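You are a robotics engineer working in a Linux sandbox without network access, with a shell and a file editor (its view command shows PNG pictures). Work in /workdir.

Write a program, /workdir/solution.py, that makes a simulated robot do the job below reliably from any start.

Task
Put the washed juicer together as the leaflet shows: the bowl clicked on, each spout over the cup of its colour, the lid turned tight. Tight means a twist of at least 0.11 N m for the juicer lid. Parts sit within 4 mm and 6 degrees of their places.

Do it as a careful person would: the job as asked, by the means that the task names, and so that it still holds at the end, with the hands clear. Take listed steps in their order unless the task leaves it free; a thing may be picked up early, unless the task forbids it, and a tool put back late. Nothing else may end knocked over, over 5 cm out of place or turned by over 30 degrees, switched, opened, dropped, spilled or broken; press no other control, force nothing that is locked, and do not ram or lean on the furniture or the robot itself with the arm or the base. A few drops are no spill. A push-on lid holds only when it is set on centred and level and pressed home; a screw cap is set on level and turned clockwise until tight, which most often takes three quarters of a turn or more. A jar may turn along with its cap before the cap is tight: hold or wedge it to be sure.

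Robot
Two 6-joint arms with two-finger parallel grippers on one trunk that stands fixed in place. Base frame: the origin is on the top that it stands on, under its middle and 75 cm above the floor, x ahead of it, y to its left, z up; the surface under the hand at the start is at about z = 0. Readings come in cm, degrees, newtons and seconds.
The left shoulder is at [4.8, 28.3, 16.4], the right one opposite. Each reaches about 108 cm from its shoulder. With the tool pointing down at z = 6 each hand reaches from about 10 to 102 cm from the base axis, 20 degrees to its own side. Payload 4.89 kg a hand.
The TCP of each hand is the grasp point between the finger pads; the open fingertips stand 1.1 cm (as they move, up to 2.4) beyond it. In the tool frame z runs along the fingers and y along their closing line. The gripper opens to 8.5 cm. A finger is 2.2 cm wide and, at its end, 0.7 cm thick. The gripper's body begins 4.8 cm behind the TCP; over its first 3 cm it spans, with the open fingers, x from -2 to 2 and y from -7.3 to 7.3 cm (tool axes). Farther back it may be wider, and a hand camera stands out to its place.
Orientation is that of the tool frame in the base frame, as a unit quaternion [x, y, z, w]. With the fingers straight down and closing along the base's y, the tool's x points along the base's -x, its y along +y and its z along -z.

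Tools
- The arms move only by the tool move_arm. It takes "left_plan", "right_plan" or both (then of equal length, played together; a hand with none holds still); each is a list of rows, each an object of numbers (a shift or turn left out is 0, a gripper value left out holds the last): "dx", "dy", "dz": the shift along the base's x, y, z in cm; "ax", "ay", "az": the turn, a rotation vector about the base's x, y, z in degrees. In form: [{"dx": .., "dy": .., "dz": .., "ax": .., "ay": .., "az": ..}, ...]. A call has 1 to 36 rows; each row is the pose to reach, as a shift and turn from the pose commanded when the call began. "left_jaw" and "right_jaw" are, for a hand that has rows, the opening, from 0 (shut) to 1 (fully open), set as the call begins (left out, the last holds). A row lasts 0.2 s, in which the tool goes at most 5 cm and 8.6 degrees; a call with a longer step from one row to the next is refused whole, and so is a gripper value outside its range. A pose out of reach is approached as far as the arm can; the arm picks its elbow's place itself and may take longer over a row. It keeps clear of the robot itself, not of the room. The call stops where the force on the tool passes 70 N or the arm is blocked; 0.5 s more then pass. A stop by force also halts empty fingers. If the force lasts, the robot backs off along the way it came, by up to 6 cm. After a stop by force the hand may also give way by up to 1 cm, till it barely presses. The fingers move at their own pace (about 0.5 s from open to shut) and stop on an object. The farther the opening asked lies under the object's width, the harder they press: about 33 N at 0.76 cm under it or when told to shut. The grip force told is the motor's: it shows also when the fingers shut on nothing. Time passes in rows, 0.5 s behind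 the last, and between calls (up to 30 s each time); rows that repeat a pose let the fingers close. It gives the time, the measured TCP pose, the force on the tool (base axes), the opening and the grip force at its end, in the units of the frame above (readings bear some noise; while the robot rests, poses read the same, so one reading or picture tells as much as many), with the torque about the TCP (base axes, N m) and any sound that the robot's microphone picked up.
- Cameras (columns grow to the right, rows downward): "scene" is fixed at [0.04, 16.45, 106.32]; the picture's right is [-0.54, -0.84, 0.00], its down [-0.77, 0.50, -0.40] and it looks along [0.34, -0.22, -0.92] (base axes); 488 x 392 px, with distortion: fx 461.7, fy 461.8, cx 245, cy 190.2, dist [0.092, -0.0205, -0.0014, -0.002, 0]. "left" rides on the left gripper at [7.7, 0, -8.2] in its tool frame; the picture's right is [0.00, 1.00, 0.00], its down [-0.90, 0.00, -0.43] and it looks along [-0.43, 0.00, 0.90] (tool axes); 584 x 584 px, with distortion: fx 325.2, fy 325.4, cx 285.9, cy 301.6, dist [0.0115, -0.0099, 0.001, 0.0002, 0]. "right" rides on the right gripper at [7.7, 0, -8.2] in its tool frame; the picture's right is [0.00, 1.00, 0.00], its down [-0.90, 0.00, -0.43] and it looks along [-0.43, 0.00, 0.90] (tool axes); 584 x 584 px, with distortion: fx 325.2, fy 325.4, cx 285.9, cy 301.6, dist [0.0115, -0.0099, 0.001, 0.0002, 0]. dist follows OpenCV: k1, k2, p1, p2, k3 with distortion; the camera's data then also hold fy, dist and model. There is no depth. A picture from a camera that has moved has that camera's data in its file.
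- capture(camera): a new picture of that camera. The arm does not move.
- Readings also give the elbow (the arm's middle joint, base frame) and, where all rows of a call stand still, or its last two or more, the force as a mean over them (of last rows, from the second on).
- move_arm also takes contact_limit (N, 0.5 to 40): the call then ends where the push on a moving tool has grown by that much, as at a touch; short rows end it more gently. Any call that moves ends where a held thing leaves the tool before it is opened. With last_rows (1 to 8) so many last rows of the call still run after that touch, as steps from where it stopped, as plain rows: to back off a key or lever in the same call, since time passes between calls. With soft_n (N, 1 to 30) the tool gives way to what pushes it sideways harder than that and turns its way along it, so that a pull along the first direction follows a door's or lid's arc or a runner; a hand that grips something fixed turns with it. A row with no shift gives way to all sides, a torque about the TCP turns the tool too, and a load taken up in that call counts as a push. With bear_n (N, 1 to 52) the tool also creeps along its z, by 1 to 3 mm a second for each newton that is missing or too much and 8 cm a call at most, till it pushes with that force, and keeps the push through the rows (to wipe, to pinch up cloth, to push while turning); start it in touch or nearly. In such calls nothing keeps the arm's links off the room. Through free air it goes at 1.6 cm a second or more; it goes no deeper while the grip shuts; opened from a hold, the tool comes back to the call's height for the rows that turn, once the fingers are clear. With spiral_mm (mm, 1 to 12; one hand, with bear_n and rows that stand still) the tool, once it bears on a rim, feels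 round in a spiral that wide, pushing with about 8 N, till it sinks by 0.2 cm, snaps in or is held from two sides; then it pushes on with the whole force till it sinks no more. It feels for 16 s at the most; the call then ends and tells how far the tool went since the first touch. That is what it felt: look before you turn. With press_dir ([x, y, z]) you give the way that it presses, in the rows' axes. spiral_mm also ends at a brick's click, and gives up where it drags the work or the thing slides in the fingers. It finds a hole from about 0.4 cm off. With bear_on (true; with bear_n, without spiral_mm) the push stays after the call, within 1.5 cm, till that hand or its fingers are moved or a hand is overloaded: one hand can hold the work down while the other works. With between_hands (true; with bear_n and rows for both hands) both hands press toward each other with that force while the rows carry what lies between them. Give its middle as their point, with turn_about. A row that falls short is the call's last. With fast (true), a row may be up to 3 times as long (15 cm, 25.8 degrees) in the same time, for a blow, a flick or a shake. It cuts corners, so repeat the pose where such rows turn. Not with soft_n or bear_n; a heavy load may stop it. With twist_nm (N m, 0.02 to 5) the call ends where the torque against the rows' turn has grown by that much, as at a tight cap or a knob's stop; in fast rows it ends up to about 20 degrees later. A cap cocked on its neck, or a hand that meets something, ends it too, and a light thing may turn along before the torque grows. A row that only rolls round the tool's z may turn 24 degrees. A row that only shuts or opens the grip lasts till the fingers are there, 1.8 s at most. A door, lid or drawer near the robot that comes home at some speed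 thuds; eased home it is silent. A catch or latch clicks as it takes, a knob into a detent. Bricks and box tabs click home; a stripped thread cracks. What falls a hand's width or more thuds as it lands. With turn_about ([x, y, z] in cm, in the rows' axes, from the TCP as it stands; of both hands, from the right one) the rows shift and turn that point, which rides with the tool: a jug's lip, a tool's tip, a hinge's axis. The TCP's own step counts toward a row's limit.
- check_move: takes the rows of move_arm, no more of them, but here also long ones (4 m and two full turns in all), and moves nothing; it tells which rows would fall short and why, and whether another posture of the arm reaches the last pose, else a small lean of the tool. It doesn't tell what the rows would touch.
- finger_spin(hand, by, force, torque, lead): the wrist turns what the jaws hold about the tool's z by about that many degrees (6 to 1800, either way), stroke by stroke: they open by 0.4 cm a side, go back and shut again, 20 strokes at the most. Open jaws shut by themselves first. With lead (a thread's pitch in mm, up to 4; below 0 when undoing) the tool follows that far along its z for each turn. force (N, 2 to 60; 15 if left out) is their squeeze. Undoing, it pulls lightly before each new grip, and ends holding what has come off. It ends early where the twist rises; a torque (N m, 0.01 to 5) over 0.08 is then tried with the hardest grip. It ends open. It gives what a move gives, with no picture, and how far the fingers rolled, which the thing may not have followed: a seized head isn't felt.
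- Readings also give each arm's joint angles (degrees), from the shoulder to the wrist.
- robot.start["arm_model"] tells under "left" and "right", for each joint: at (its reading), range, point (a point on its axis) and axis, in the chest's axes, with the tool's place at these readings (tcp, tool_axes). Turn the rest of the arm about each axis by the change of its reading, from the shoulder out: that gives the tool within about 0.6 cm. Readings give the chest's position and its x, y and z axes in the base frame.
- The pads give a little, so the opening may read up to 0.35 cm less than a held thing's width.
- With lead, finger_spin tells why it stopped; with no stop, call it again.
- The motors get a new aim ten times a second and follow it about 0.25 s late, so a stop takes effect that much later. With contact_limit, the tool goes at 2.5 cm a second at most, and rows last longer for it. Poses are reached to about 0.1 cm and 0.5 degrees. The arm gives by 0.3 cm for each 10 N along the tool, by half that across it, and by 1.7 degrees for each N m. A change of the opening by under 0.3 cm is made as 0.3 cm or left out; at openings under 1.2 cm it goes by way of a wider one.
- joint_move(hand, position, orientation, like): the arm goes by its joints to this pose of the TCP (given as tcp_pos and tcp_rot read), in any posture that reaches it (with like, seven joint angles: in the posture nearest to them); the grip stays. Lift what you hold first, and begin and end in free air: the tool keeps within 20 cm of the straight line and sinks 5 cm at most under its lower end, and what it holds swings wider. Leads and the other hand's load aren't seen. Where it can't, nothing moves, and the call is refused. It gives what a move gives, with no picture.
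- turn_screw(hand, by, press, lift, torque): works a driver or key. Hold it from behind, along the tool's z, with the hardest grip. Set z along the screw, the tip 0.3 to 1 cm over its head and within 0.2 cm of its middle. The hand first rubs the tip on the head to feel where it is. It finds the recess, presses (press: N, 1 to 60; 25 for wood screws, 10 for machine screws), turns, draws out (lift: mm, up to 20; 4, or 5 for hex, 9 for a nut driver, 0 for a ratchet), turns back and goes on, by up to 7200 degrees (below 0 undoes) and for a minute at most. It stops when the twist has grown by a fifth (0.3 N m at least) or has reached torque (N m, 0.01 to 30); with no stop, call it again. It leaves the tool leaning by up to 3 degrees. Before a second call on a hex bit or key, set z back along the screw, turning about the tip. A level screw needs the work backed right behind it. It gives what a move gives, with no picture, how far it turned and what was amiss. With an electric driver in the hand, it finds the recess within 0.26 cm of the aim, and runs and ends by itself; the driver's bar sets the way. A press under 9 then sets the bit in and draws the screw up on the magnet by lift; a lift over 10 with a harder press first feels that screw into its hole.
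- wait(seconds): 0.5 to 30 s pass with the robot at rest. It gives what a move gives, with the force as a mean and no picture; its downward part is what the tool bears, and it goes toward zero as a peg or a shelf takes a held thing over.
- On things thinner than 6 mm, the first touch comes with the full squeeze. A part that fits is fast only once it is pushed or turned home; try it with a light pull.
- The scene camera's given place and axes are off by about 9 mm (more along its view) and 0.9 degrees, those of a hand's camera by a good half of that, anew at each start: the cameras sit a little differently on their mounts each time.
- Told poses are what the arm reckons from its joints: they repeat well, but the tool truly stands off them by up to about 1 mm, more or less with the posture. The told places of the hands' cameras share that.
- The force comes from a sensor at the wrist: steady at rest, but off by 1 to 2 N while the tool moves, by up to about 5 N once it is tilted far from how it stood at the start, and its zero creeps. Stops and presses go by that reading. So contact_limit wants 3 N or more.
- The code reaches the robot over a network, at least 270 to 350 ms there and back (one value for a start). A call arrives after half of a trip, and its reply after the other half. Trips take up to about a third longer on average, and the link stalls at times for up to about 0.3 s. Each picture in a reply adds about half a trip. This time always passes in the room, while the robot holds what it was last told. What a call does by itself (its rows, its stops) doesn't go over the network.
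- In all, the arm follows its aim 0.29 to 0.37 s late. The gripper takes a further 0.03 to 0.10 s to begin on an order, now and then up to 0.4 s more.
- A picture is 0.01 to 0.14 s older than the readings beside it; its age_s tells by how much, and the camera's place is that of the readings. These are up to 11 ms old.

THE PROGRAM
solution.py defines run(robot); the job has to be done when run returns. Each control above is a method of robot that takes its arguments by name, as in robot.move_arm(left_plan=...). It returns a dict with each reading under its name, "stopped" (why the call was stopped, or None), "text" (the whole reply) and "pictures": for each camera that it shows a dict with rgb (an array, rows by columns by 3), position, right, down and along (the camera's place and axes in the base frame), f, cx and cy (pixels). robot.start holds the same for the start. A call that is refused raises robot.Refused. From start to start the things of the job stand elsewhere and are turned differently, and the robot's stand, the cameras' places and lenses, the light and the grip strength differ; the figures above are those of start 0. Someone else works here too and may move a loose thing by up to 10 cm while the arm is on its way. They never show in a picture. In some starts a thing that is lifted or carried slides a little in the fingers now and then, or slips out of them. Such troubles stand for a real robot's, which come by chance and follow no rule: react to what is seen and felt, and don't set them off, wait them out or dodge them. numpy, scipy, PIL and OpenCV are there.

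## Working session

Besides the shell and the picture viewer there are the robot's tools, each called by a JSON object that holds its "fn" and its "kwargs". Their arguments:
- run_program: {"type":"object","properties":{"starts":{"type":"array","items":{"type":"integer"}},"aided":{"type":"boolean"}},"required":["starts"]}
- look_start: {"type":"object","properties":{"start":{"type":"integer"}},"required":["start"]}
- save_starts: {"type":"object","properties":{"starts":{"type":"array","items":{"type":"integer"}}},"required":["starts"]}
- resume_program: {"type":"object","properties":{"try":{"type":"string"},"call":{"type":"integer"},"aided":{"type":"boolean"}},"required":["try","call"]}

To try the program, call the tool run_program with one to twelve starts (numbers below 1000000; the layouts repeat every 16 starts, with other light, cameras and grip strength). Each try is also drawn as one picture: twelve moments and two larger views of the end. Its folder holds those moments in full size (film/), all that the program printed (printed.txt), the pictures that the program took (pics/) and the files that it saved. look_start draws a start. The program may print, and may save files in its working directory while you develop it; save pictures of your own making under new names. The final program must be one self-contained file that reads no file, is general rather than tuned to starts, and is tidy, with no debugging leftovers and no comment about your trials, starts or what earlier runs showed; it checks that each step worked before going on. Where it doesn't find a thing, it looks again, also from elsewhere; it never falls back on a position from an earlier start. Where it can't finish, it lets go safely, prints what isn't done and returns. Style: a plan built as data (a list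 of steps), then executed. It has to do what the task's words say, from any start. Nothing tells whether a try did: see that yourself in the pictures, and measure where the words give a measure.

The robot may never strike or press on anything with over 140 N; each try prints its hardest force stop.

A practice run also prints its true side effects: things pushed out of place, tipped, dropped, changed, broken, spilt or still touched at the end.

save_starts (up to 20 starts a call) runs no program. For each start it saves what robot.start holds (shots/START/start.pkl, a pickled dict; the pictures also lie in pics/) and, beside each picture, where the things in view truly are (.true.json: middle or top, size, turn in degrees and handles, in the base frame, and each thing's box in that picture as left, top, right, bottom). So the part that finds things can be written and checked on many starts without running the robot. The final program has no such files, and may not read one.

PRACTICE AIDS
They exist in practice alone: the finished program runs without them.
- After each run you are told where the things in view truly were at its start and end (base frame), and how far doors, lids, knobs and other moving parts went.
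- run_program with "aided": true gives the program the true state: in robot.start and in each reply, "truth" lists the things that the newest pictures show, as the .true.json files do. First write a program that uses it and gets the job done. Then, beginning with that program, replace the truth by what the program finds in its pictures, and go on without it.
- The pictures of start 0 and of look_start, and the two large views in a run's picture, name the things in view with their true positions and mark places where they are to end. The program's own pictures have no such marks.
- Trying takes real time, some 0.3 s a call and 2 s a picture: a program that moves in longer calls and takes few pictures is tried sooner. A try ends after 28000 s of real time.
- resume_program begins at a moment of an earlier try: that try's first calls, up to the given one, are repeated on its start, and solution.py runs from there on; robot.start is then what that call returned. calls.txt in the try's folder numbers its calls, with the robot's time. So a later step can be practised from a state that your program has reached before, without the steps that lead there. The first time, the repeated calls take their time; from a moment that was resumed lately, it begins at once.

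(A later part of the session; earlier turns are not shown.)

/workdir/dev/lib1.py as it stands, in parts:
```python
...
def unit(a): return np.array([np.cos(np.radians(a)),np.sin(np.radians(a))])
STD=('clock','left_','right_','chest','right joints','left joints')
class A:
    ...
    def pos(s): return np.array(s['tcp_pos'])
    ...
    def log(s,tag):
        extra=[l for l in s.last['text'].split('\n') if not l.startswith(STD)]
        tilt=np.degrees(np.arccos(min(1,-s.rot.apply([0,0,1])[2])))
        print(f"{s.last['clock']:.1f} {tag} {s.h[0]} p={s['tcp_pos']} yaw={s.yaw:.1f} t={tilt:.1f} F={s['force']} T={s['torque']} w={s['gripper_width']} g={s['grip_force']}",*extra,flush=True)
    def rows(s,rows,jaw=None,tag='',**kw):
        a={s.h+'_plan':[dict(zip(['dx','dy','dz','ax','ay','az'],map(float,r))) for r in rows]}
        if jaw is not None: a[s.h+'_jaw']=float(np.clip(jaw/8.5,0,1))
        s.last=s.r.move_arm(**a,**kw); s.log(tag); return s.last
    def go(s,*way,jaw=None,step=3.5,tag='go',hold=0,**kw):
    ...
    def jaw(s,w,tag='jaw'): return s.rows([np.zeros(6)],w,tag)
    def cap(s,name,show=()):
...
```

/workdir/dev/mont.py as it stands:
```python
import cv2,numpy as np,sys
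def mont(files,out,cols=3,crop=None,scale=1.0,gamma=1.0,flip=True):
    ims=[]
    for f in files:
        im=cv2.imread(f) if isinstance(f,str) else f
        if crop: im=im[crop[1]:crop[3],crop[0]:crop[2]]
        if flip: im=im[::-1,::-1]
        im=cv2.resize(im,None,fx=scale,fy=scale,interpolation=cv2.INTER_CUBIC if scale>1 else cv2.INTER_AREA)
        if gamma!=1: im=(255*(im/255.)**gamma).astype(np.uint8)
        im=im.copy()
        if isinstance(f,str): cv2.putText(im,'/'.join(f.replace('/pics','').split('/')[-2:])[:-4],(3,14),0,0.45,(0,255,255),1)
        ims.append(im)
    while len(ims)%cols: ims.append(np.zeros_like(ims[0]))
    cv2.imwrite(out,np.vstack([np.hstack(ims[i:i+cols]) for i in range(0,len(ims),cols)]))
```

```bash
cd /workdir; cat runs/006_start0/printed.txt | grep -v -E '^[0-9.]+ (go|park|up) ' | cut -c1-400
```

```text
===== pulp cup 0
   truth 0pulp_look pulp cup [45.8, -39.1, 3.4] yaw -90.0 tilt 0 [0.4, 6.4]
10.6 down r p=[45.78, -39.18, 6.2] yaw=-0.0 t=0.1 F=[0.6, -0.3, 0.3] T=[0.05, 0.09, 0.03] w=8.21 g=0.0
12.8 shut r p=[45.76, -39.17, 6.26] yaw=-0.0 t=0.1 F=[-0.5, 0.4, 3.5] T=[-0.07, -0.05, 0.0] w=5.77 g=32.7
14.1 lift r p=[45.7, -39.2, 10.0] yaw=-0.0 t=0.0 F=[0.0, -0.4, -0.3] T=[0.04, 0.0, 0.01] w=5.77 g=32.9
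   truth 0pulp_held pulp cup [45.7, -39.2, 7.2] yaw -90.0 tilt 0 [4.2, 10.2]
19.3 carry r p=[23.73, -5.65, 7.32] yaw=9.2 t=0.1 F=[0.0, 0.1, -1.1] T=[-0.04, 0.01, 0.02] w=5.77 g=33.2
20.4 fine r p=[23.7, -5.76, 7.21] yaw=9.8 t=0.1 F=[0.7, 0.8, -0.3] T=[-0.11, 0.12, 0.02] w=5.77 g=32.8
   truth 0pulp_hover pulp cup [23.7, -5.7, 4.4] yaw -80.0 tilt 0 [1.4, 7.4]
23.2 in2 r p=[23.81, -5.67, 6.56] yaw=9.8 t=0.1 F=[-0.7, -0.4, -0.3] T=[0.03, -0.12, 0.03] w=5.77 g=33.4 stopped in row 7 (right hand): the force on the tool changed by as much as was asked; the commanded pose now lies on the row's line, as far along as the tool got
   truth 0pulp_in pulp cup [23.8, -5.6, 3.7] yaw -80.0 tilt 0 [0.7, 6.7]
   truth 0pulp_in juicer base [33.4, -3.9, 5.5] yaw 9.0 tilt 0 [0.0, 11.0]
25.0 open r p=[23.81, -5.67, 6.56] yaw=9.8 t=0.1 F=[-0.7, 0.4, -0.7] T=[-0.07, -0.1, 0.03] w=7.01 g=0.0
   truth 0pulp_done pulp cup [23.8, -5.6, 3.7] yaw -80.0 tilt 0 [0.7, 6.7]
   truth 0pulp_done juicer base [33.4, -3.9, 5.5] yaw 9.0 tilt 0 [0.0, 11.0]
===== juice cup 52
   truth 1juic_look juice cup [26.4, -24.6, 3.4] yaw 61.0 tilt 0 [0.4, 6.4]
36.0 down r p=[26.32, -24.69, 6.17] yaw=-0.1 t=0.3 F=[-0.4, 0.6, -0.1] T=[-0.11, -0.05, 0.02] w=8.21 g=0.0
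38.2 shut r p=[26.33, -24.67, 6.25] yaw=-0.1 t=0.5 F=[-0.9, 0.3, 2.7] T=[-0.08, -0.06, 0.04] w=5.77 g=32.6
39.5 lift r p=[26.28, -24.71, 10.0] yaw=-0.1 t=0.3 F=[-0.7, 0.0, -1.2] T=[0.0, -0.12, 0.0] w=5.77 g=32.3
   truth 1juic_held juice cup [26.3, -24.7, 7.2] yaw 61.0 tilt 1 [4.1, 10.2]
43.9 carry r p=[43.09, -2.46, 7.3] yaw=9.6 t=0.3 F=[-0.3, 0.3, -0.7] T=[-0.06, -0.03, 0.02] w=5.77 g=32.5
45.0 fine r p=[43.11, -2.45, 7.22] yaw=9.1 t=0.4 F=[0.0, 0.0, -0.2] T=[-0.01, -0.01, 0.01] w=5.77 g=32.3
   truth 1juic_hover juice cup [43.1, -2.4, 4.4] yaw 70.0 tilt 1 [1.3, 7.4]
47.6 in2 r p=[43.11, -2.48, 6.62] yaw=9.2 t=0.4 F=[-0.2, 0.8, 0.6] T=[-0.12, -0.04, 0.04] w=5.77 g=32.4 stopped in row 7 (right hand): the force on the tool changed by as much as was asked; the commanded pose now lies on the row's line, as far along as the tool got
   truth 1juic_in juice cup [43.1, -2.4, 3.7] yaw 70.0 tilt 1 [0.7, 6.8]
   truth 1juic_in juicer base [33.4, -3.9, 5.5] yaw 9.0 tilt 0 [0.0, 11.0]
49.4 open r p=[43.1, -2.48, 6.61] yaw=9.2 t=0.4 F=[0.0, 0.6, 0.8] T=[-0.11, 0.01, 0.03] w=7.01 g=0.1
   truth 1juic_done juice cup [43.1, -2.5, 3.7] yaw 71.0 tilt 0 [0.7, 6.7]
   truth 1juic_done juicer base [33.4, -3.9, 5.5] yaw 9.0 tilt 0 [0.0, 11.0]
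===== juice sieve 99
   truth 2juic_look juice sieve [36.6, -37.6, 1.4] yaw -90.0 tilt 0 [0.4, 2.4]
61.3 down r p=[36.57, -37.71, 3.24] yaw=0.3 t=0.3 F=[-0.5, 0.4, -0.1] T=[-0.08, -0.08, 0.01] w=8.53 g=0.2
63.3 shut r p=[36.57, -37.71, 3.27] yaw=0.3 t=0.5 F=[-0.3, 0.1, 0.4] T=[-0.04, -0.05, 0.01] w=5.89 g=32.6
64.6 lift r p=[36.54, -37.68, 7.25] yaw=0.3 t=0.0 F=[-0.2, 0.9, -1.2] T=[-0.14, -0.03, 0.0] w=5.89 g=32.7
   truth 2juic_held juice sieve [36.6, -37.7, 5.4] yaw -90.0 tilt 1 [4.4, 6.4]
69.2 carry r p=[43.12, -2.47, 9.84] yaw=9.1 t=0.3 F=[0.0, 0.7, -0.8] T=[-0.11, 0.0, 0.03] w=5.89 g=33.3
70.3 fine r p=[43.02, -2.52, 9.94] yaw=9.6 t=0.5 F=[-0.6, -0.4, -0.9] T=[0.02, -0.08, 0.03] w=5.89 g=32.3
   truth 2juic_hover juice sieve [43.0, -2.5, 8.0] yaw -81.0 tilt 1 [7.0, 9.1]
73.8 in2 r p=[43.05, -2.52, 8.74] yaw=9.6 t=0.4 F=[0.4, 0.2, 0.4] T=[-0.03, -0.01, 0.02] w=5.89 g=32.4 stopped in row 11 (right hand): the force on the tool changed by as much as was asked; the commanded pose now lies on the row's line, as far along as the tool got
   truth 2juic_in juice sieve [43.0, -2.5, 6.8] yaw -81.0 tilt 1 [5.8, 7.9]
   truth 2juic_in juicer base [33.4, -3.9, 5.5] yaw 9.0 tilt 0 [0.0, 11.0]
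75.6 open r p=[43.04, -2.52, 8.73] yaw=9.6 t=0.4 F=[0.0, 0.3, -0.4] T=[-0.07, 0.01, 0.02] w=7.07 g=0.1
   truth 2juic_done juice sieve [43.1, -2.5, 6.8] yaw -81.0 tilt 0 [5.8, 7.8]
   truth 2juic_done juicer base [33.4, -3.9, 5.5] yaw 9.0 tilt 0 [0.0, 11.0]
===== juicing bowl 142
   truth 3juic_look juicing bowl [43.7, 27.6, 4.2] yaw -93.0 tilt 0 [0.4, 7.9]
91.2 down l p=[47.94, 30.92, 7.69] yaw=-51.2 t=0.1 F=[0.3, -0.2, 0.5] T=[0.03, 0.04, 0.0] w=2.57 g=0.0
92.5 shut l p=[47.95, 30.94, 7.7] yaw=-51.2 t=0.3 F=[1.0, 0.6, 0.5] T=[0.0, 0.11, -0.03] w=0.47 g=30.9
93.8 lift l p=[47.86, 30.85, 11.71] yaw=-51.2 t=0.1 F=[0.2, 0.5, -1.6] T=[-0.02, -0.03, 0.0] w=0.47 g=30.8
   truth 3juic_held juicing bowl [43.7, 27.5, 8.1] yaw -91.0 tilt 1 [4.3, 12.0]
98.8 carry l p=[29.32, -0.68, 18.77] yaw=51.2 t=0.4 F=[-0.4, -0.4, -1.4] T=[0.12, 0.02, 0.01] w=0.47 g=30.6
100.0 fine l p=[29.31, -0.65, 18.77] yaw=51.2 t=0.3 F=[0.3, -0.4, -1.6] T=[0.12, 0.11, 0.01] w=0.47 g=30.6
   truth 3juic_hover juicing bowl [33.5, -4.0, 15.2] yaw 11.0 tilt 0 [11.4, 19.0]
101.7 in1 l p=[29.28, -0.7, 17.9] yaw=51.2 t=0.3 F=[0.4, -0.2, -1.6] T=[0.09, 0.13, 0.0] w=0.47 g=30.2
106.4 in2 l p=[29.3, -0.64, 15.49] yaw=51.2 t=0.4 F=[0.1, -0.3, -0.6] T=[0.08, 0.03, 0.0] w=0.47 g=30.0 stopped in row 19 (left hand): the force on the tool changed by as much as was asked; the commanded pose now lies on the row's line, as far along as the tool got
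   truth 3juic_in juicing bowl [33.5, -4.0, 11.9] yaw 12.0 tilt 0 [8.1, 15.7]
   truth 3juic_in juicer base [33.4, -3.9, 5.5] yaw 9.0 tilt 0 [0.0, 11.0]
109.0 bear12 l p=[29.31, -0.65, 15.41] yaw=51.2 t=0.3 F=[-4.4, 4.0, 11.0] T=[0.13, 0.04, 0.01] w=0.47 g=30.7
   truth 3juic_bear12 juicing bowl [33.5, -4.0, 11.9] yaw 12.0 tilt 0 [8.1, 15.6]
   truth 3juic_bear12 juicer base [33.4, -3.9, 5.5] yaw 9.0 tilt 0 [0.0, 11.0]
111.6 bear22 l p=[29.34, -0.65, 15.29] yaw=51.2 t=0.3 F=[-4.4, 5.0, 20.8] T=[0.17, 0.16, 0.01] w=0.47 g=30.4
   truth 3juic_bear22 juicing bowl [33.6, -4.0, 11.8] yaw 12.0 tilt 0 [8.0, 15.5]
   truth 3juic_bear22 juicer base [33.5, -3.9, 5.5] yaw 9.0 tilt 0 [0.0, 11.0]
114.2 bear32 l p=[29.34, -0.65, 15.28] yaw=51.2 t=0.3 F=[-5.5, 7.1, 30.2] T=[0.08, 0.21, -0.03] w=0.47 g=30.2
   truth 3juic_bear32 juicing bowl [33.6, -4.0, 11.8] yaw 12.0 tilt 0 [8.0, 15.5]
   truth 3juic_bear32 juicer base [33.5, -3.9, 5.5] yaw 9.0 tilt 0 [0.0, 11.0]
117.3 open l p=[29.35, -0.66, 15.28] yaw=51.2 t=0.3 F=[0.2, -0.2, -0.4] T=[0.03, 0.03, 0.01] w=1.61 g=0.1
   truth 3juic_done juicing bowl [33.6, -4.0, 11.8] yaw 12.0 tilt 0 [8.0, 15.5]
   truth 3juic_done juicer base [33.5, -3.9, 5.5] yaw 9.0 tilt 0 [0.0, 11.0]
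===== strainer basket 230
   truth 4stra_look strainer basket [24.3, -38.7, 4.1] yaw 40.0 tilt 0 [0.4, 7.7]
131.0 down r p=[25.03, -42.67, 11.5] yaw=-0.2 t=0.3 F=[-0.4, -0.3, -0.3] T=[0.04, -0.03, 0.03] w=2.57 g=0.1 right hand out of reach, approached as far as the arm can: row 3 (row 3: the arm would meet the robot's body; short by 1.0 cm and 0.0 degrees)
132.3 shut r p=[25.03, -42.67, 11.5] yaw=-0.2 t=0.3 F=[-0.5, 0.4, -0.3] T=[-0.05, -0.04, 0.03] w=0.0 g=26.6
133.5 lift r p=[25.03, -42.67, 11.5] yaw=-0.2 t=0.3 F=[-0.9, 0.1, -0.1] T=[-0.02, -0.1, 0.02] w=0.0 g=27.1 right hand out of reach, approached as far as the arm can: row 1 (row 1: the arm would meet the robot's body; short by 1.2 cm and 0.0 degrees)
   truth 4stra_held strainer basket [24.3, -38.7, 4.1] yaw 40.0 tilt 0 [0.4, 7.7]
138.2 carry r p=[33.33, -8.8, 24.81] yaw=0.3 t=0.1 F=[1.1, 0.2, 0.1] T=[-0.05, 0.17, 0.03] w=0.0 g=26.3
139.4 fine r p=[33.45, -8.88, 24.78] yaw=-0.2 t=0.2 F=[0.1, -0.1, -0.4] T=[-0.03, 0.04, 0.02] w=0.0 g=26.7
   truth 4stra_hover strainer basket [24.3, -38.7, 4.1] yaw 40.0 tilt 0 [0.4, 7.7]
142.8 in1 r p=[33.42, -8.78, 20.18] yaw=-0.2 t=0.2 F=[0.3, 0.7, 0.9] T=[-0.11, 0.07, 0.02] w=0.0 g=27.1
147.2 in2 r p=[33.41, -8.79, 17.84] yaw=0.3 t=0.5 F=[-0.1, -0.5, 0.5] T=[0.08, 0.01, 0.05] w=0.0 g=26.8 stopped in row 18 (right hand): the force on the tool changed by as much as was asked; the commanded pose now lies on the row's line, as far along as the tool got
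   truth 4stra_in strainer basket [24.3, -38.7, 4.1] yaw 40.0 tilt 0 [0.4, 7.7]
   truth 4stra_in juicer base [33.5, -3.9, 5.5] yaw 9.0 tilt 0 [0.0, 11.0]
149.0 open r p=[33.41, -8.77, 17.96] yaw=0.3 t=0.5 F=[-0.7, 1.6, 3.2] T=[-0.06, -0.01, 0.04] w=1.64 g=0.0
   truth 4stra_done strainer basket [24.3, -38.7, 4.1] yaw 40.0 tilt 0 [0.4, 7.7]
   truth 4stra_done juicer base [33.5, -3.9, 5.5] yaw 9.0 tilt 0 [0.0, 11.0]
===== auger 273
   truth 5auge_look auger [32.4, 20.7, 4.1] yaw -93.0 tilt 0 [0.4, 7.8]
162.7 down l p=[32.41, 20.58, 8.42] yaw=0.1 t=0.3 F=[0.4, -0.4, 0.8] T=[0.06, 0.05, 0.01] w=4.03 g=0.1
164.0 shut l p=[32.41, 20.58, 8.44] yaw=-0.5 t=0.5 F=[0.9, -0.9, 1.4] T=[0.08, 0.04, 0.0] w=1.8 g=33.6
165.3 lift l p=[32.4, 20.6, 12.4] yaw=-0.5 t=0.3 F=[0.0, -0.7, -1.2] T=[0.1, 0.01, -0.01] w=1.8 g=32.8
   truth 5auge_held auger [32.3, 20.6, 8.1] yaw -93.0 tilt 1 [4.3, 11.8]
169.3 carry l p=[33.51, -4.07, 24.66] yaw=0.1 t=0.2 F=[0.3, -0.4, -0.5] T=[0.05, 0.04, 0.0] w=1.8 g=32.2
170.4 fine l p=[33.51, -4.04, 24.69] yaw=0.1 t=0.2 F=[0.4, -0.4, -0.4] T=[0.06, 0.05, 0.0] w=1.8 g=32.8
   truth 5auge_hover auger [33.4, -4.0, 20.4] yaw -92.0 tilt 1 [16.6, 24.1]
174.0 in1 l p=[33.49, -4.01, 19.51] yaw=0.1 t=0.5 F=[0.3, -0.5, -0.6] T=[0.08, 0.03, 0.0] w=1.8 g=32.4
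178.1 in2 l p=[33.49, -3.98, 17.57] yaw=0.1 t=0.3 F=[0.6, -0.5, 0.9] T=[0.12, 0.04, 0.01] w=1.8 g=32.7 stopped in row 16 (left hand): the force on the tool changed by as much as was asked; the commanded pose now lies on the row's line, as far along as the tool got
   truth 5auge_in auger [33.4, -4.0, 13.3] yaw -92.0 tilt 0 [9.5, 17.0]
   truth 5auge_in juicer base [33.5, -3.9, 5.5] yaw 9.0 tilt 0 [0.0, 11.0]
179.9 open l p=[33.49, -3.98, 17.56] yaw=0.1 t=0.3 F=[0.4, -0.2, 0.4] T=[0.02, 0.05, 0.01] w=2.79 g=0.1
   truth 5auge_done auger [33.4, -4.0, 13.2] yaw -92.0 tilt 0 [9.5, 16.9]
   truth 5auge_done juicer base [33.5, -3.9, 5.5] yaw 9.0 tilt 0 [0.0, 11.0]
===== juicer lid 333
   truth 6juic_look juicer lid [43.1, -24.8, 4.2] yaw -90.0 tilt 0 [0.4, 7.9]
193.1 down r p=[43.06, -24.9, 8.74] yaw=-0.2 t=0.5 F=[0.1, 0.3, -0.7] T=[-0.05, 0.02, 0.04] w=6.63 g=0.0
195.3 shut r p=[43.05, -24.89, 8.76] yaw=-0.2 t=0.4 F=[0.2, 0.4, 0.3] T=[-0.15, -0.02, 0.01] w=4.5 g=32.1
196.6 lift r p=[43.01, -24.9, 12.76] yaw=-0.2 t=0.3 F=[-0.1, -0.5, -1.7] T=[0.05, -0.02, 0.0] w=4.5 g=32.8
   truth 6juic_held juicer lid [43.0, -24.9, 8.2] yaw -90.0 tilt 0 [4.3, 12.0]
200.6 carry r p=[33.45, -4.07, 25.32] yaw=-0.2 t=0.2 F=[0.3, 0.4, -1.6] T=[-0.07, 0.05, 0.05] w=4.5 g=32.7
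201.7 fine r p=[33.47, -4.11, 25.41] yaw=0.3 t=0.2 F=[0.0, -0.1, -1.3] T=[-0.01, -0.01, 0.03] w=4.5 g=32.9
   truth 6juic_hover juicer lid [33.5, -4.0, 20.8] yaw -89.0 tilt 0 [17.0, 24.6]
206.0 in2 r p=[33.41, -4.05, 23.52] yaw=0.3 t=0.5 F=[0.4, 1.1, 0.5] T=[-0.03, 0.03, 0.05] w=4.5 g=32.5 stopped in row 15 (right hand): the force on the tool changed by as much as was asked; the commanded pose now lies on the row's line, as far along as the tool got
   truth 6juic_in juicer lid [33.4, -4.0, 18.9] yaw -89.0 tilt 0 [15.1, 22.7]
   truth 6juic_in juicer base [33.5, -3.9, 5.5] yaw 9.0 tilt 0 [0.0, 11.0]
207.9 bear r p=[33.42, -4.05, 23.5] yaw=0.3 t=0.5 F=[0.2, 1.3, 4.6] T=[-0.02, 0.01, 0.05] w=4.5 g=32.8
   truth 6juic_bear juicer lid [33.4, -4.0, 18.9] yaw -89.0 tilt 0 [15.1, 22.6]
227.0 spin r p=[33.38, -4.07, 23.37] yaw=-0.0 t=0.3 F=[-0.2, 0.0, -0.4] T=[-0.02, 0.0, 0.03] w=6.73 g=0.0 fingers rolled: 180.0 strokes: 3
   truth 6juic_spin1 juicer lid [33.4, -4.0, 18.6] yaw 90.0 tilt 0 [14.9, 22.4]
   truth 6juic_spin1 juicing bowl [33.5, -4.0, 11.9] yaw -10.0 tilt 0 [8.1, 15.6]
   truth 6juic_spin1 juicer base [33.5, -4.0, 5.5] yaw 9.0 tilt 0 [0.0, 11.0]
270.0 spin r p=[33.38, -4.08, 23.4] yaw=0.0 t=0.7 F=[-0.5, 0.1, -0.7] T=[-0.01, -0.04, 0.04] w=6.73 g=0.0 fingers rolled: 540.0 strokes: 5
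   truth 6juic_spin2 juicer lid [33.5, -3.9, 18.6] yaw -90.0 tilt 0 [14.8, 22.3]
   truth 6juic_spin2 juicing bowl [33.4, -3.9, 11.9] yaw -177.0 tilt 0 [8.1, 15.6]
   truth 6juic_spin2 juicer base [33.5, -4.0, 5.5] yaw 9.0 tilt 0 [0.0, 11.0]
clock: 270.0
left_tcp_pos: [32.0, 31.97, 27.95]
left_tcp_rot: [-0.001, 1.0, 0.001, -0.002]
left_force: [1.1, -0.1, 0.3]
left_mean force: [0.79, -0.3, 0.26]
left_torque: [0.02, 0.15, -0.01]
left_gripper_width: 8.53
left_grip_force: 0.1
left_joint angles: [-7.5, -35.4, 0.0, 123.7, 88.1, 90.1, -7.4]
left_elbow: [-18.28, 38.1, 51.01]
right_tcp_pos: [33.38, -4.08, 23.4]
right_tcp_rot: [0.0, 1.0, 0.003, -0.005]
right_force: [-0.5, 0.1, -0.7]
right_mean force: [-0.48, 0.4, -0.28]
right_torque: [-0.01, -0.04, 0.04]
right_gripper_width: 6.73
right_grip_force: 0.0
right_joint angles: [37.2, -3.7, 0.0, 110.2, 106.3, 89.3, 37.2]
right_elbow: [3.39, -43.09, 58.79]
chest position: [0.01, 0.01, 16.4]
chest axes: [[1.0, 0.0, 0.0], [0.0, 1.0, 0.0], [0.0, 0.0, 1.0]]
fingers rolled: 540.0
strokes: 5
271.7 open r p=[33.38, -4.08, 23.4] yaw=0.0 t=0.7 F=[-0.4, 0.0, -0.5] T=[0.02, -0.02, 0.05] w=5.42 g=0.1
   truth 6juic_done juicer lid [33.5, -3.9, 18.6] yaw -90.0 tilt 0 [14.8, 22.3]
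   truth 6juic_done juicer base [33.5, -4.0, 5.5] yaw 9.0 tilt 0 [0.0, 11.0]
===== hopper 511
   truth 7hopp_look hopper [30.3, 32.1, 2.1] yaw -15.0 tilt 0 [0.4, 3.7]
284.3 down l p=[30.31, 36.4, 5.53] yaw=0.1 t=0.2 F=[0.4, 0.2, 0.6] T=[-0.03, 0.06, 0.01] w=1.49 g=0.0
285.7 shut l p=[30.32, 36.4, 5.54] yaw=-0.5 t=0.1 F=[0.8, 0.2, 0.6] T=[-0.05, 0.1, 0.02] w=0.15 g=26.3
287.0 lift l p=[30.29, 36.38, 9.43] yaw=-0.5 t=0.2 F=[0.5, -0.3, -0.8] T=[0.06, 0.08, 0.0] w=0.12 g=26.0
   truth 7hopp_held hopper [30.2, 32.2, 5.7] yaw -15.0 tilt 4 [3.7, 7.7]
292.0 carry l p=[33.44, 0.37, 27.79] yaw=0.1 t=0.5 F=[1.0, -0.2, 0.6] T=[-0.02, 0.16, 0.0] w=0.15 g=26.4
293.1 fine l p=[33.6, 0.42, 27.78] yaw=0.1 t=0.2 F=[0.5, 0.4, 0.5] T=[-0.09, 0.07, -0.01] w=0.15 g=26.0
   truth 7hopp_hover hopper [33.6, -3.8, 24.1] yaw -15.0 tilt 3 [22.1, 26.0]
297.2 in2 l p=[33.53, 0.37, 26.14] yaw=0.1 t=0.4 F=[0.6, 0.2, 1.0] T=[-0.07, 0.11, 0.0] w=0.15 g=26.2 stopped in row 14 (left hand): the force on the tool changed by as much as was asked; the commanded pose now lies on the row's line, as far along as the tool got
   truth 7hopp_in hopper [33.5, -3.9, 22.6] yaw -15.0 tilt 0 [21.0, 24.3]
   truth 7hopp_in juicer base [33.5, -4.0, 5.5] yaw 9.0 tilt 0 [0.0, 11.0]
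299.0 open l p=[33.52, 0.37, 26.14] yaw=0.1 t=0.4 F=[0.7, 0.1, 0.2] T=[-0.01, 0.11, 0.01] w=1.61 g=0.1
   truth 7hopp_done hopper [33.5, -3.9, 22.6] yaw -15.0 tilt 0 [21.0, 24.3]
   truth 7hopp_done juicer base [33.5, -4.0, 5.5] yaw 9.0 tilt 0 [0.0, 11.0]
===== pusher 568
   truth 8push_look pusher [23.4, 22.5, 4.4] yaw -93.0 tilt 0 [0.4, 8.4]
310.4 down l p=[23.46, 22.39, 8.47] yaw=0.1 t=0.3 F=[0.6, -0.2, 0.4] T=[0.03, 0.1, 0.01] w=4.93 g=0.1
311.9 shut l p=[23.46, 22.39, 8.47] yaw=0.1 t=0.3 F=[0.7, 0.1, 0.2] T=[-0.02, 0.1, 0.01] w=0.0 g=26.7
313.3 lift l p=[23.35, 22.45, 12.43] yaw=0.1 t=0.1 F=[0.7, -0.1, -0.1] T=[0.02, 0.1, -0.01] w=0.0 g=26.2
   truth 8push_held pusher [31.8, 23.8, 4.4] yaw -93.0 tilt 0 [0.4, 8.4]
318.1 carry l p=[33.5, -4.1, 32.35] yaw=-0.3 t=0.3 F=[0.1, 0.9, 0.7] T=[-0.13, 0.02, 0.01] w=0.0 g=26.6
319.2 fine l p=[33.5, -4.07, 32.36] yaw=0.2 t=0.2 F=[0.8, 0.3, 0.4] T=[-0.04, 0.11, 0.02] w=0.0 g=26.2
   truth 8push_hover pusher [31.8, 23.8, 4.4] yaw -93.0 tilt 0 [0.4, 8.4]
322.4 in1 l p=[33.54, -3.98, 28.02] yaw=-0.2 t=0.3 F=[0.6, 0.9, 0.7] T=[-0.14, 0.09, 0.02] w=0.0 g=26.3
327.7 in2 l p=[33.52, -4.04, 24.73] yaw=0.2 t=0.2 F=[0.0, 0.1, 0.2] T=[-0.01, -0.01, 0.0] w=0.0 g=25.6
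   truth 8push_in pusher [31.8, 23.8, 4.4] yaw -93.0 tilt 0 [0.4, 8.4]
   truth 8push_in juicer base [33.5, -4.0, 5.5] yaw 9.0 tilt 0 [0.0, 11.0]
329.4 open l p=[33.51, -4.04, 24.73] yaw=0.2 t=0.2 F=[0.4, 0.0, 0.3] T=[0.0, 0.05, 0.01] w=3.69 g=0.0
   truth 8push_done pusher [31.8, 23.8, 4.4] yaw -93.0 tilt 0 [0.4, 8.4]
   truth 8push_done juicer base [33.5, -4.0, 5.5] yaw 9.0 tilt 0 [0.0, 11.0]
   truth end juicer base [33.5, -4.0, 5.5] yaw 9.0 tilt 0 [0.0, 11.0]
   truth end juice cup [43.1, -2.5, 3.7] yaw 70.0 tilt 0 [0.7, 6.7]
   truth end pulp cup [23.8, -5.7, 3.7] yaw -80.0 tilt 0 [0.7, 6.7]
   truth end juice sieve [43.1, -2.5, 6.8] yaw -81.0 tilt 0 [5.8, 7.8]
   truth end hopper [33.5, -3.9, 22.6] yaw -15.0 tilt 0 [21.0, 24.3]
   truth end strainer basket [24.3, -38.7, 4.1] yaw 40.0 tilt 0 [0.4, 7.7]
   truth end auger [33.5, -3.9, 13.2] yaw 79.0 tilt 0 [9.5, 16.9]
   truth end pusher [31.8, 23.8, 4.4] yaw -93.0 tilt 0 [0.4, 8.4]
   truth end juicing bowl [33.4, -3.9, 11.9] yaw -177.0 tilt 0 [8.1, 15.6]
   truth end juicer lid [33.5, -3.9, 18.6] yaw -90.0 tilt 0 [14.8, 22.3]
   truth end teal tray [35.2, 28.0, 0.6] yaw -93.0 tilt 0 [0.0, 1.1]
   truth end juicer leaflet [61.8, -29.7, 13.3] yaw -90.0 tilt 0 [0.0, 26.5]
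   truth end blue tray [34.8, -30.6, 0.6] yaw -90.0 tilt 0 [0.0, 1.1]
```

```bash
cd /workdir; python3 -c "
import sys; sys.path.insert(0,'dev')
from mont import mont
d='runs/006_start0/'
mont([d+n+'.png' for n in ['0pulp_hover','1juic_held','2juic_hover','3juic_held','3juic_hover','3juic_bear32','5auge_hover','6juic_hover','6juic_spin2','7hopp_held','7hopp_hover','8push_done']],'pics/m0.png',cols=4,scale=0.85,gamma=0.8,flip=False)
"; sed -n 52,75p runs/006_start0/calls.txt
```

```text
52 86.3 s capture
53 88.8 s move_arm
54 91.2 s move_arm
55 92.5 s move_arm
56 93.8 s move_arm
57 94.2 s capture
58 98.8 s move_arm
59 100.0 s move_arm
60 100.2 s capture
61 101.7 s move_arm
62 106.4 s move_arm
63 106.7 s capture
64 109.0 s move_arm
65 109.3 s capture
66 111.6 s move_arm
67 111.9 s capture
68 114.2 s move_arm
69 114.5 s capture
70 117.3 s move_arm
71 119.2 s move_arm
72 121.0 s move_arm
73 121.2 s capture
74 124.8 s move_arm
75 127.3 s move_arm
```

View /workdir/pics/m0.png

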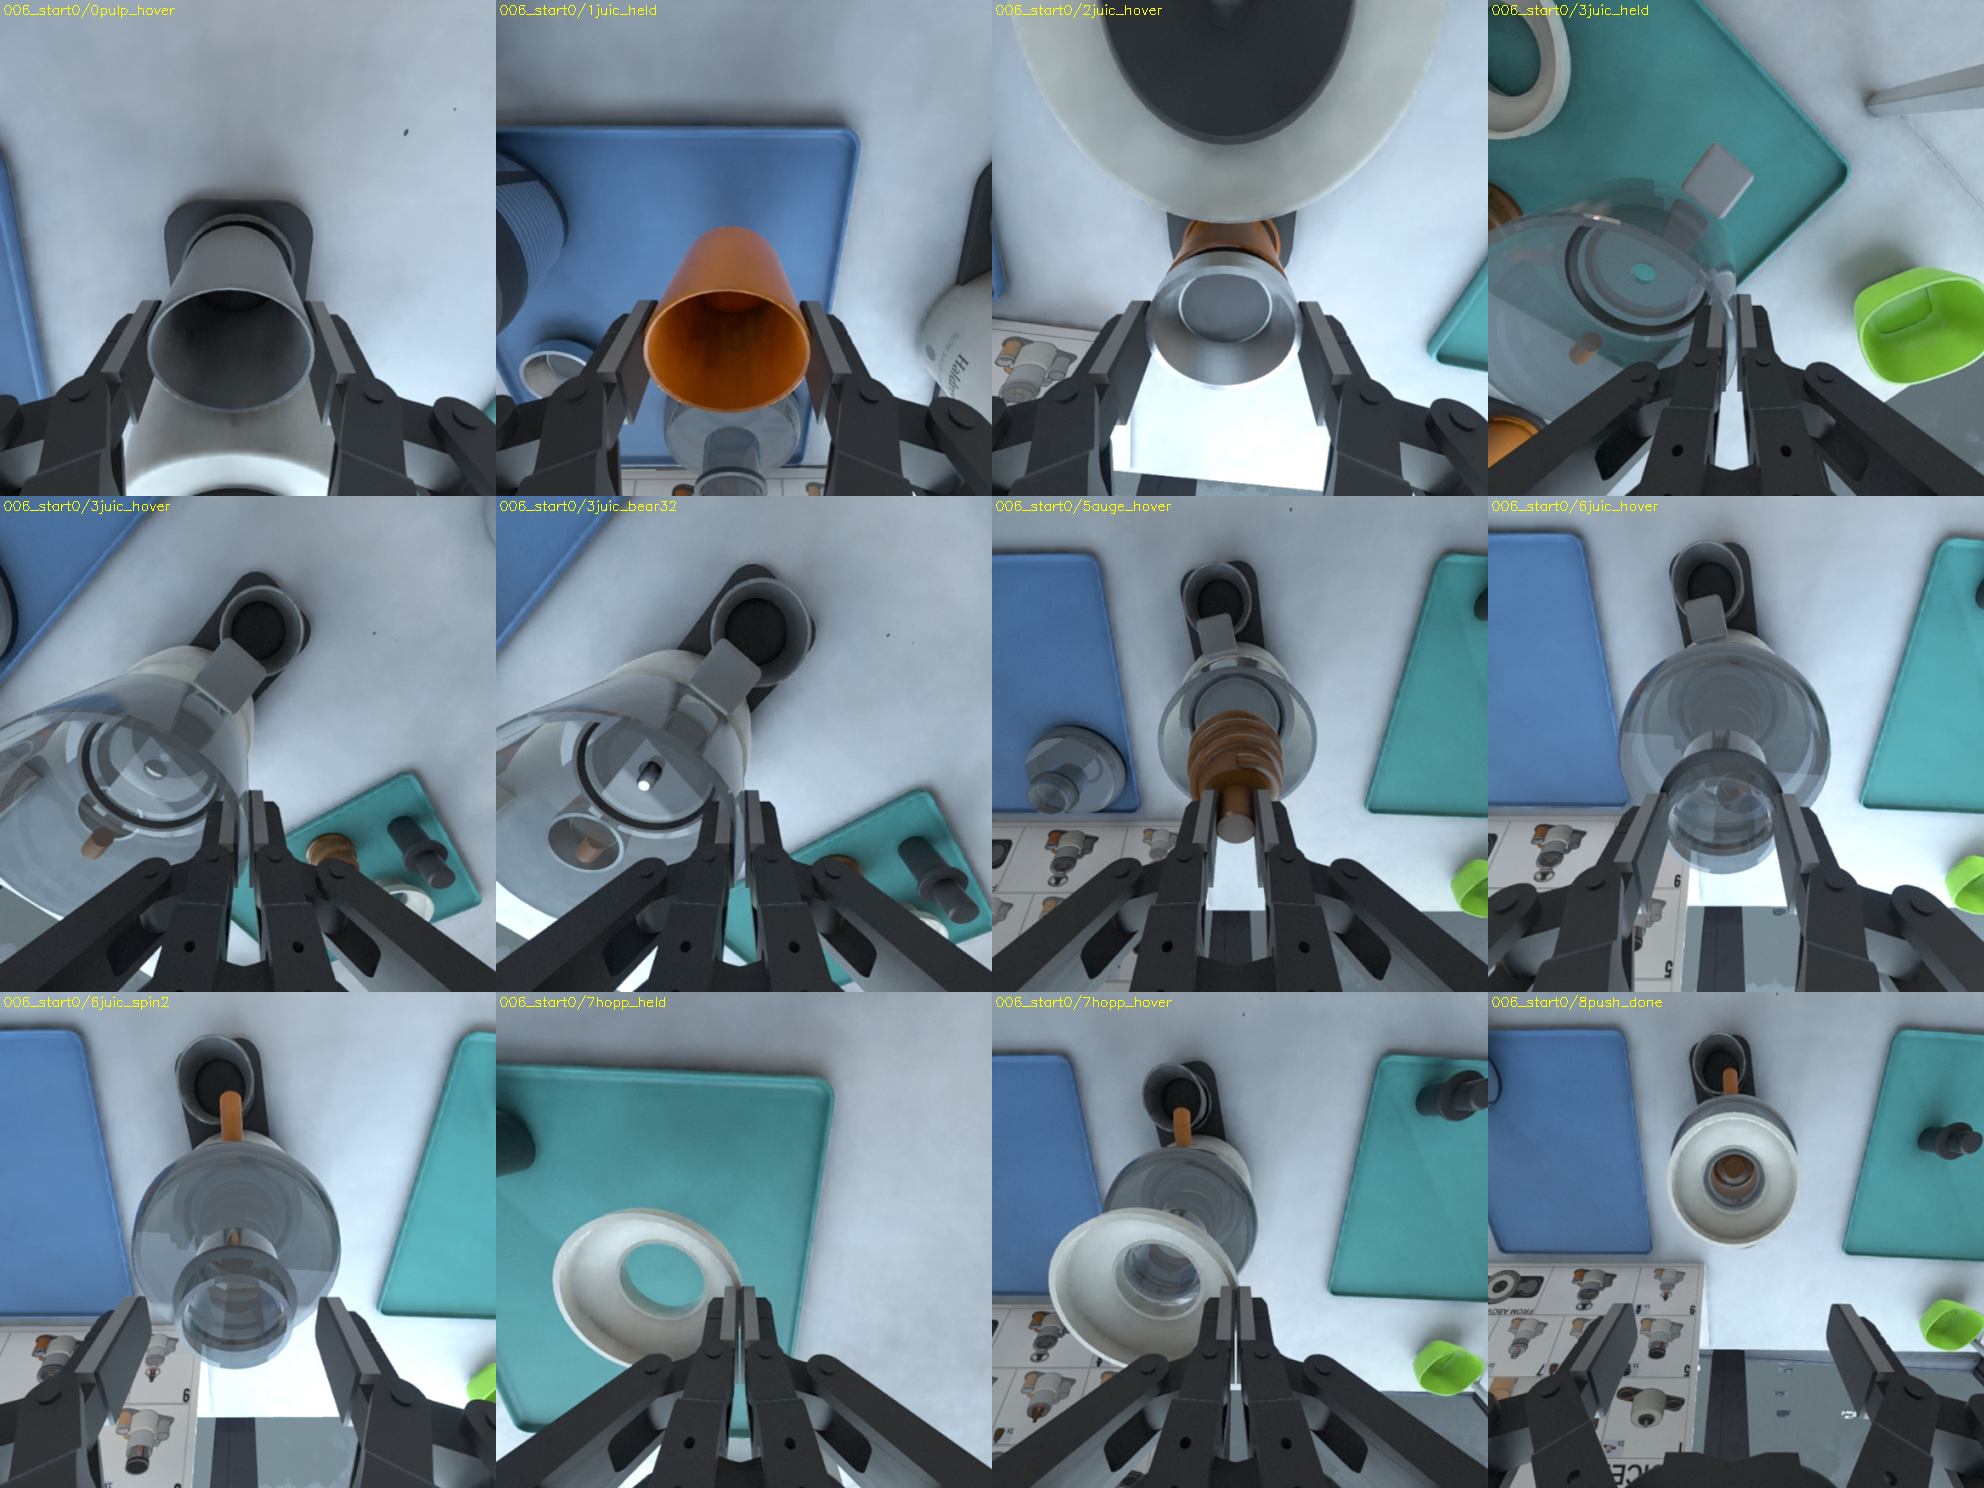

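```bash
cd /workdir; python3 - <<'EOF'
s=open('dev/lib1.py').read()
s=s.replace("STD=('clock','left_','right_','chest','right joints','left joints')","STD=('clock','chest','right joints','left joints')+tuple(h+k for h in('left_','right_') for k in('tcp_','force','torque','gripper_width','grip_force','joint angles','elbow','mean force'))")
open('dev/lib1.py','w').write(s)
EOF
cat > solution.py <<'EOF'
import sys; sys.path.insert(0,'/workdir/dev')
from lib1 import *
def run(robot):
    a=A(robot,'left'); a.last=robot.wait(seconds=.5); a.log('w')
    B=['juicing bowl','juicer base']; c=np.array([33.49,-4.04]); y=49
    g=c+5.37*unit(y+90)
    a.go([*g,17.5,y]); a.go([*g,14.9,y],step=.15,contact_limit=4,tag='in'); a.cap('a0',B)
    z=a.pos[2]
    def twist(d,**k):
        for s in (1,-1):
            a.rows([[0,0,0,0,0,s*d*i/6] for i in range(1,7)],tag=f'twist{s*d}',turn_about=[*(c-a.pos[:2]),0],twist_nm=0.4,**k); a.cap('tw',B)
    def pull():
        a.rows([[0,0,.1*i,0,0,0] for i in range(1,9)],tag='pull',contact_limit=6); a.cap('pull',B)
        a.go([*a.pos[:2],z-.3],step=.15,contact_limit=4,tag='back')
    for f in (18,30,45):
        a.rows([np.zeros(6)]*8,tag=f'bear{f}',bear_n=f); a.cap(f'b{f}',B)
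        if f==30: print(a.last['text'])
        pull()
    twist(12)
    twist(20,bear_n=15)
    pull()
    a.jaw(1.7); a.go([*a.pos[:2],21]); a.cap('rel',B)
    a.go([*c,21,y],jaw=2.4)
    a.go([*c,14],step=1,contact_limit=5); a.go([*c,10.5],step=.15,contact_limit=4,tag='floor')
    for f in (15,30,45):
        a.rows([np.zeros(6)]*8,tag=f'bear{f}',bear_n=f); a.cap(f'c{f}',B)
    a.go([*c,21]); a.go([*g,21]); a.go([*g,z]); a.jaw(0); pull(); twist(10)
EOF
```

```text
(no output)
```

{"fn": "resume_program", "kwargs": {"try": "runs/006_start0", "call": 59, "aided": true}}

```text
start 0: the program ran to its end; ended at 181 s after 53 calls; force stops 0; side effects: juicer bowl is still touched; picture: runs/007_start0/film.png
truly, at the start (base frame, cm): juicer base middle [33.4, -3.9, 5.5], turned 9.0 degrees; juice cup middle [26.4, -24.6, 3.4], turned 61.0 degrees; pulp cup middle [45.8, -39.1, 3.4], turned -90.0 degrees; juice sieve middle [36.6, -37.6, 1.4], turned -90.0 degrees; hopper middle [30.3, 32.1, 2.1], turned -15.0 degrees; strainer basket middle [24.3, -38.7, 4.1], turned 40.0 degrees; auger middle [32.4, 20.7, 4.1], turned -93.0 degrees; pusher middle [23.4, 22.5, 4.4], turned -93.0 degrees; juicing bowl middle [43.7, 27.6, 4.2], turned -93.0 degrees; juicer lid middle [43.1, -24.8, 4.2], turned -90.0 degrees; square bowl middle [54.1, 52.7, 17.1], turned -78.0 degrees; square bowl middle [62.8, 35.2, 2.2], turned -113.0 degrees; teal tray middle [35.2, 28.0, 0.6], turned -93.0 degrees; juicer leaflet middle [61.8, -29.7, 13.3], turned -90.0 degrees; wire rack middle [59.2, 59.9, 8.6], turned -90.0 degrees; blue tray middle [34.8, -30.6, 0.6], turned -90.0 degrees
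truly, at the end (base frame, cm): juicer base middle [33.4, -3.5, 5.5], turned 7.0 degrees; juice cup middle [43.2, -2.4, 3.7], turned 69.0 degrees; pulp cup middle [23.7, -4.8, 3.7], turned -83.0 degrees; juice sieve middle [43.1, -2.4, 6.8], turned -82.0 degrees; hopper middle [30.3, 32.1, 2.1], turned -15.0 degrees; strainer basket middle [24.3, -38.7, 4.1], turned 40.0 degrees; auger middle [32.4, 20.7, 4.1], turned -93.0 degrees; pusher middle [23.4, 22.5, 4.4], turned -93.0 degrees; juicing bowl middle [33.5, -3.5, 11.8], turned 8.0 degrees; juicer lid middle [43.1, -24.8, 4.2], turned -90.0 degrees; blue tray middle [34.8, -30.6, 0.6], turned -90.0 degrees; teal tray middle [35.2, 28.0, 0.6], turned -93.0 degrees; juicer leaflet middle [61.8, -29.7, 13.3], turned -90.0 degrees
 as far along as the tool got
160.1 bear15 l p=[33.46, -4.11, 11.89] yaw=49.1 t=0.1 F=[-2.2, 2.2, 14.8] T=[0.23, 0.14, 0.01] w=2.48 g=2.6
   truth c15 juicing bowl [33.5, -4.0, 11.9] yaw 10.0 tilt 0 [8.1, 15.6]
   truth c15 juicer base [33.5, -4.0, 5.5] yaw 9.0 tilt 0 [0.0, 11.0]
163.1 bear30 l p=[33.44, -4.11, 11.8] yaw=49.1 t=0.0 F=[-4.9, 5.4, 30.2] T=[0.28, 0.23, 0.02] w=2.48 g=2.4 heard: snap
   truth c30 juicing bowl [33.5, -3.9, 11.8] yaw 10.0 tilt 0 [8.0, 15.5]
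   truth c30 juicer base [33.5, -4.0, 5.5] yaw 9.0 tilt 0 [0.0, 11.0]
166.1 bear45 l p=[33.45, -4.11, 11.8] yaw=49.1 t=0.0 F=[-7.9, 8.4, 44.9] T=[0.38, 0.24, 0.02] w=2.48 g=2.1
   truth c45 juicing bowl [33.5, -4.0, 11.8] yaw 10.0 tilt 0 [8.0, 15.5]
   truth c45 juicer base [33.5, -4.0, 5.5] yaw 9.0 tilt 0 [0.0, 11.0]
168.1 go l p=[33.46, -3.96, 19.24] yaw=49.1 t=0.1 F=[0.1, -0.1, -0.7] T=[0.03, 0.02, -0.01] w=2.39 g=0.0
169.4 go l p=[29.4, -0.56, 20.95] yaw=49.1 t=0.1 F=[0.3, 0.0, 0.2] T=[0.0, 0.04, 0.0] w=2.39 g=0.0
170.8 go l p=[29.51, -0.52, 15.45] yaw=49.1 t=0.1 F=[0.6, -0.5, -0.2] T=[0.07, 0.09, 0.01] w=2.39 g=0.1
172.1 jaw l p=[29.41, -0.44, 15.47] yaw=49.0 t=0.2 F=[-2.2, 2.6, 1.2] T=[0.03, 0.06, -0.02] w=0.43 g=30.7
173.7 pull l p=[29.41, -0.44, 15.47] yaw=49.0 t=0.1 F=[0.1, 0.3, 0.7] T=[0.16, 0.06, 0.0] w=0.43 g=30.2 stopped in row 4 (left hand): the force on the tool changed by as much as was asked; the commanded pose now lies on the row's line, as far along as the tool got
   truth pull juicing bowl [33.5, -3.9, 11.8] yaw 10.0 tilt 0 [8.0, 15.5]
   truth pull juicer base [33.5, -4.0, 5.5] yaw 10.0 tilt 0 [0.0, 11.0]
175.4 back l p=[29.41, -0.44, 15.47] yaw=49.1 t=0.1 F=[0.4, -0.2, 0.3] T=[-0.02, 0.15, -0.02] w=0.43 g=30.6 stopped in row 2 (left hand): the force on the tool changed by as much as was asked; the commanded pose now lies on the row's line, as far along as the tool got
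177.0 twist10 l p=[29.14, -0.67, 15.47] yaw=51.4 t=0.3 F=[-2.0, -2.4, -0.3] T=[0.0, 0.04, -0.11] w=0.43 g=30.0 stopped in row 3 (left hand): the torque grew by the amount asked; the commanded pose is now the measured one
   truth tw juicing bowl [33.3, -4.0, 11.8] yaw 12.0 tilt 0 [8.0, 15.5]
   truth tw juicer base [33.3, -4.0, 5.5] yaw 11.0 tilt 0 [0.0, 11.0]
180.1 twist-10 l p=[29.62, 0.11, 15.47] yaw=42.1 t=0.7 F=[-9.6, 3.0, 1.8] T=[-0.13, 0.06, 0.24] w=0.47 g=30.9
   truth tw juicing bowl [33.5, -3.5, 11.8] yaw 8.0 tilt 0 [8.0, 15.5]
   truth tw juicer base [33.4, -3.5, 5.5] yaw 7.0 tilt 0 [0.0, 11.0]
```

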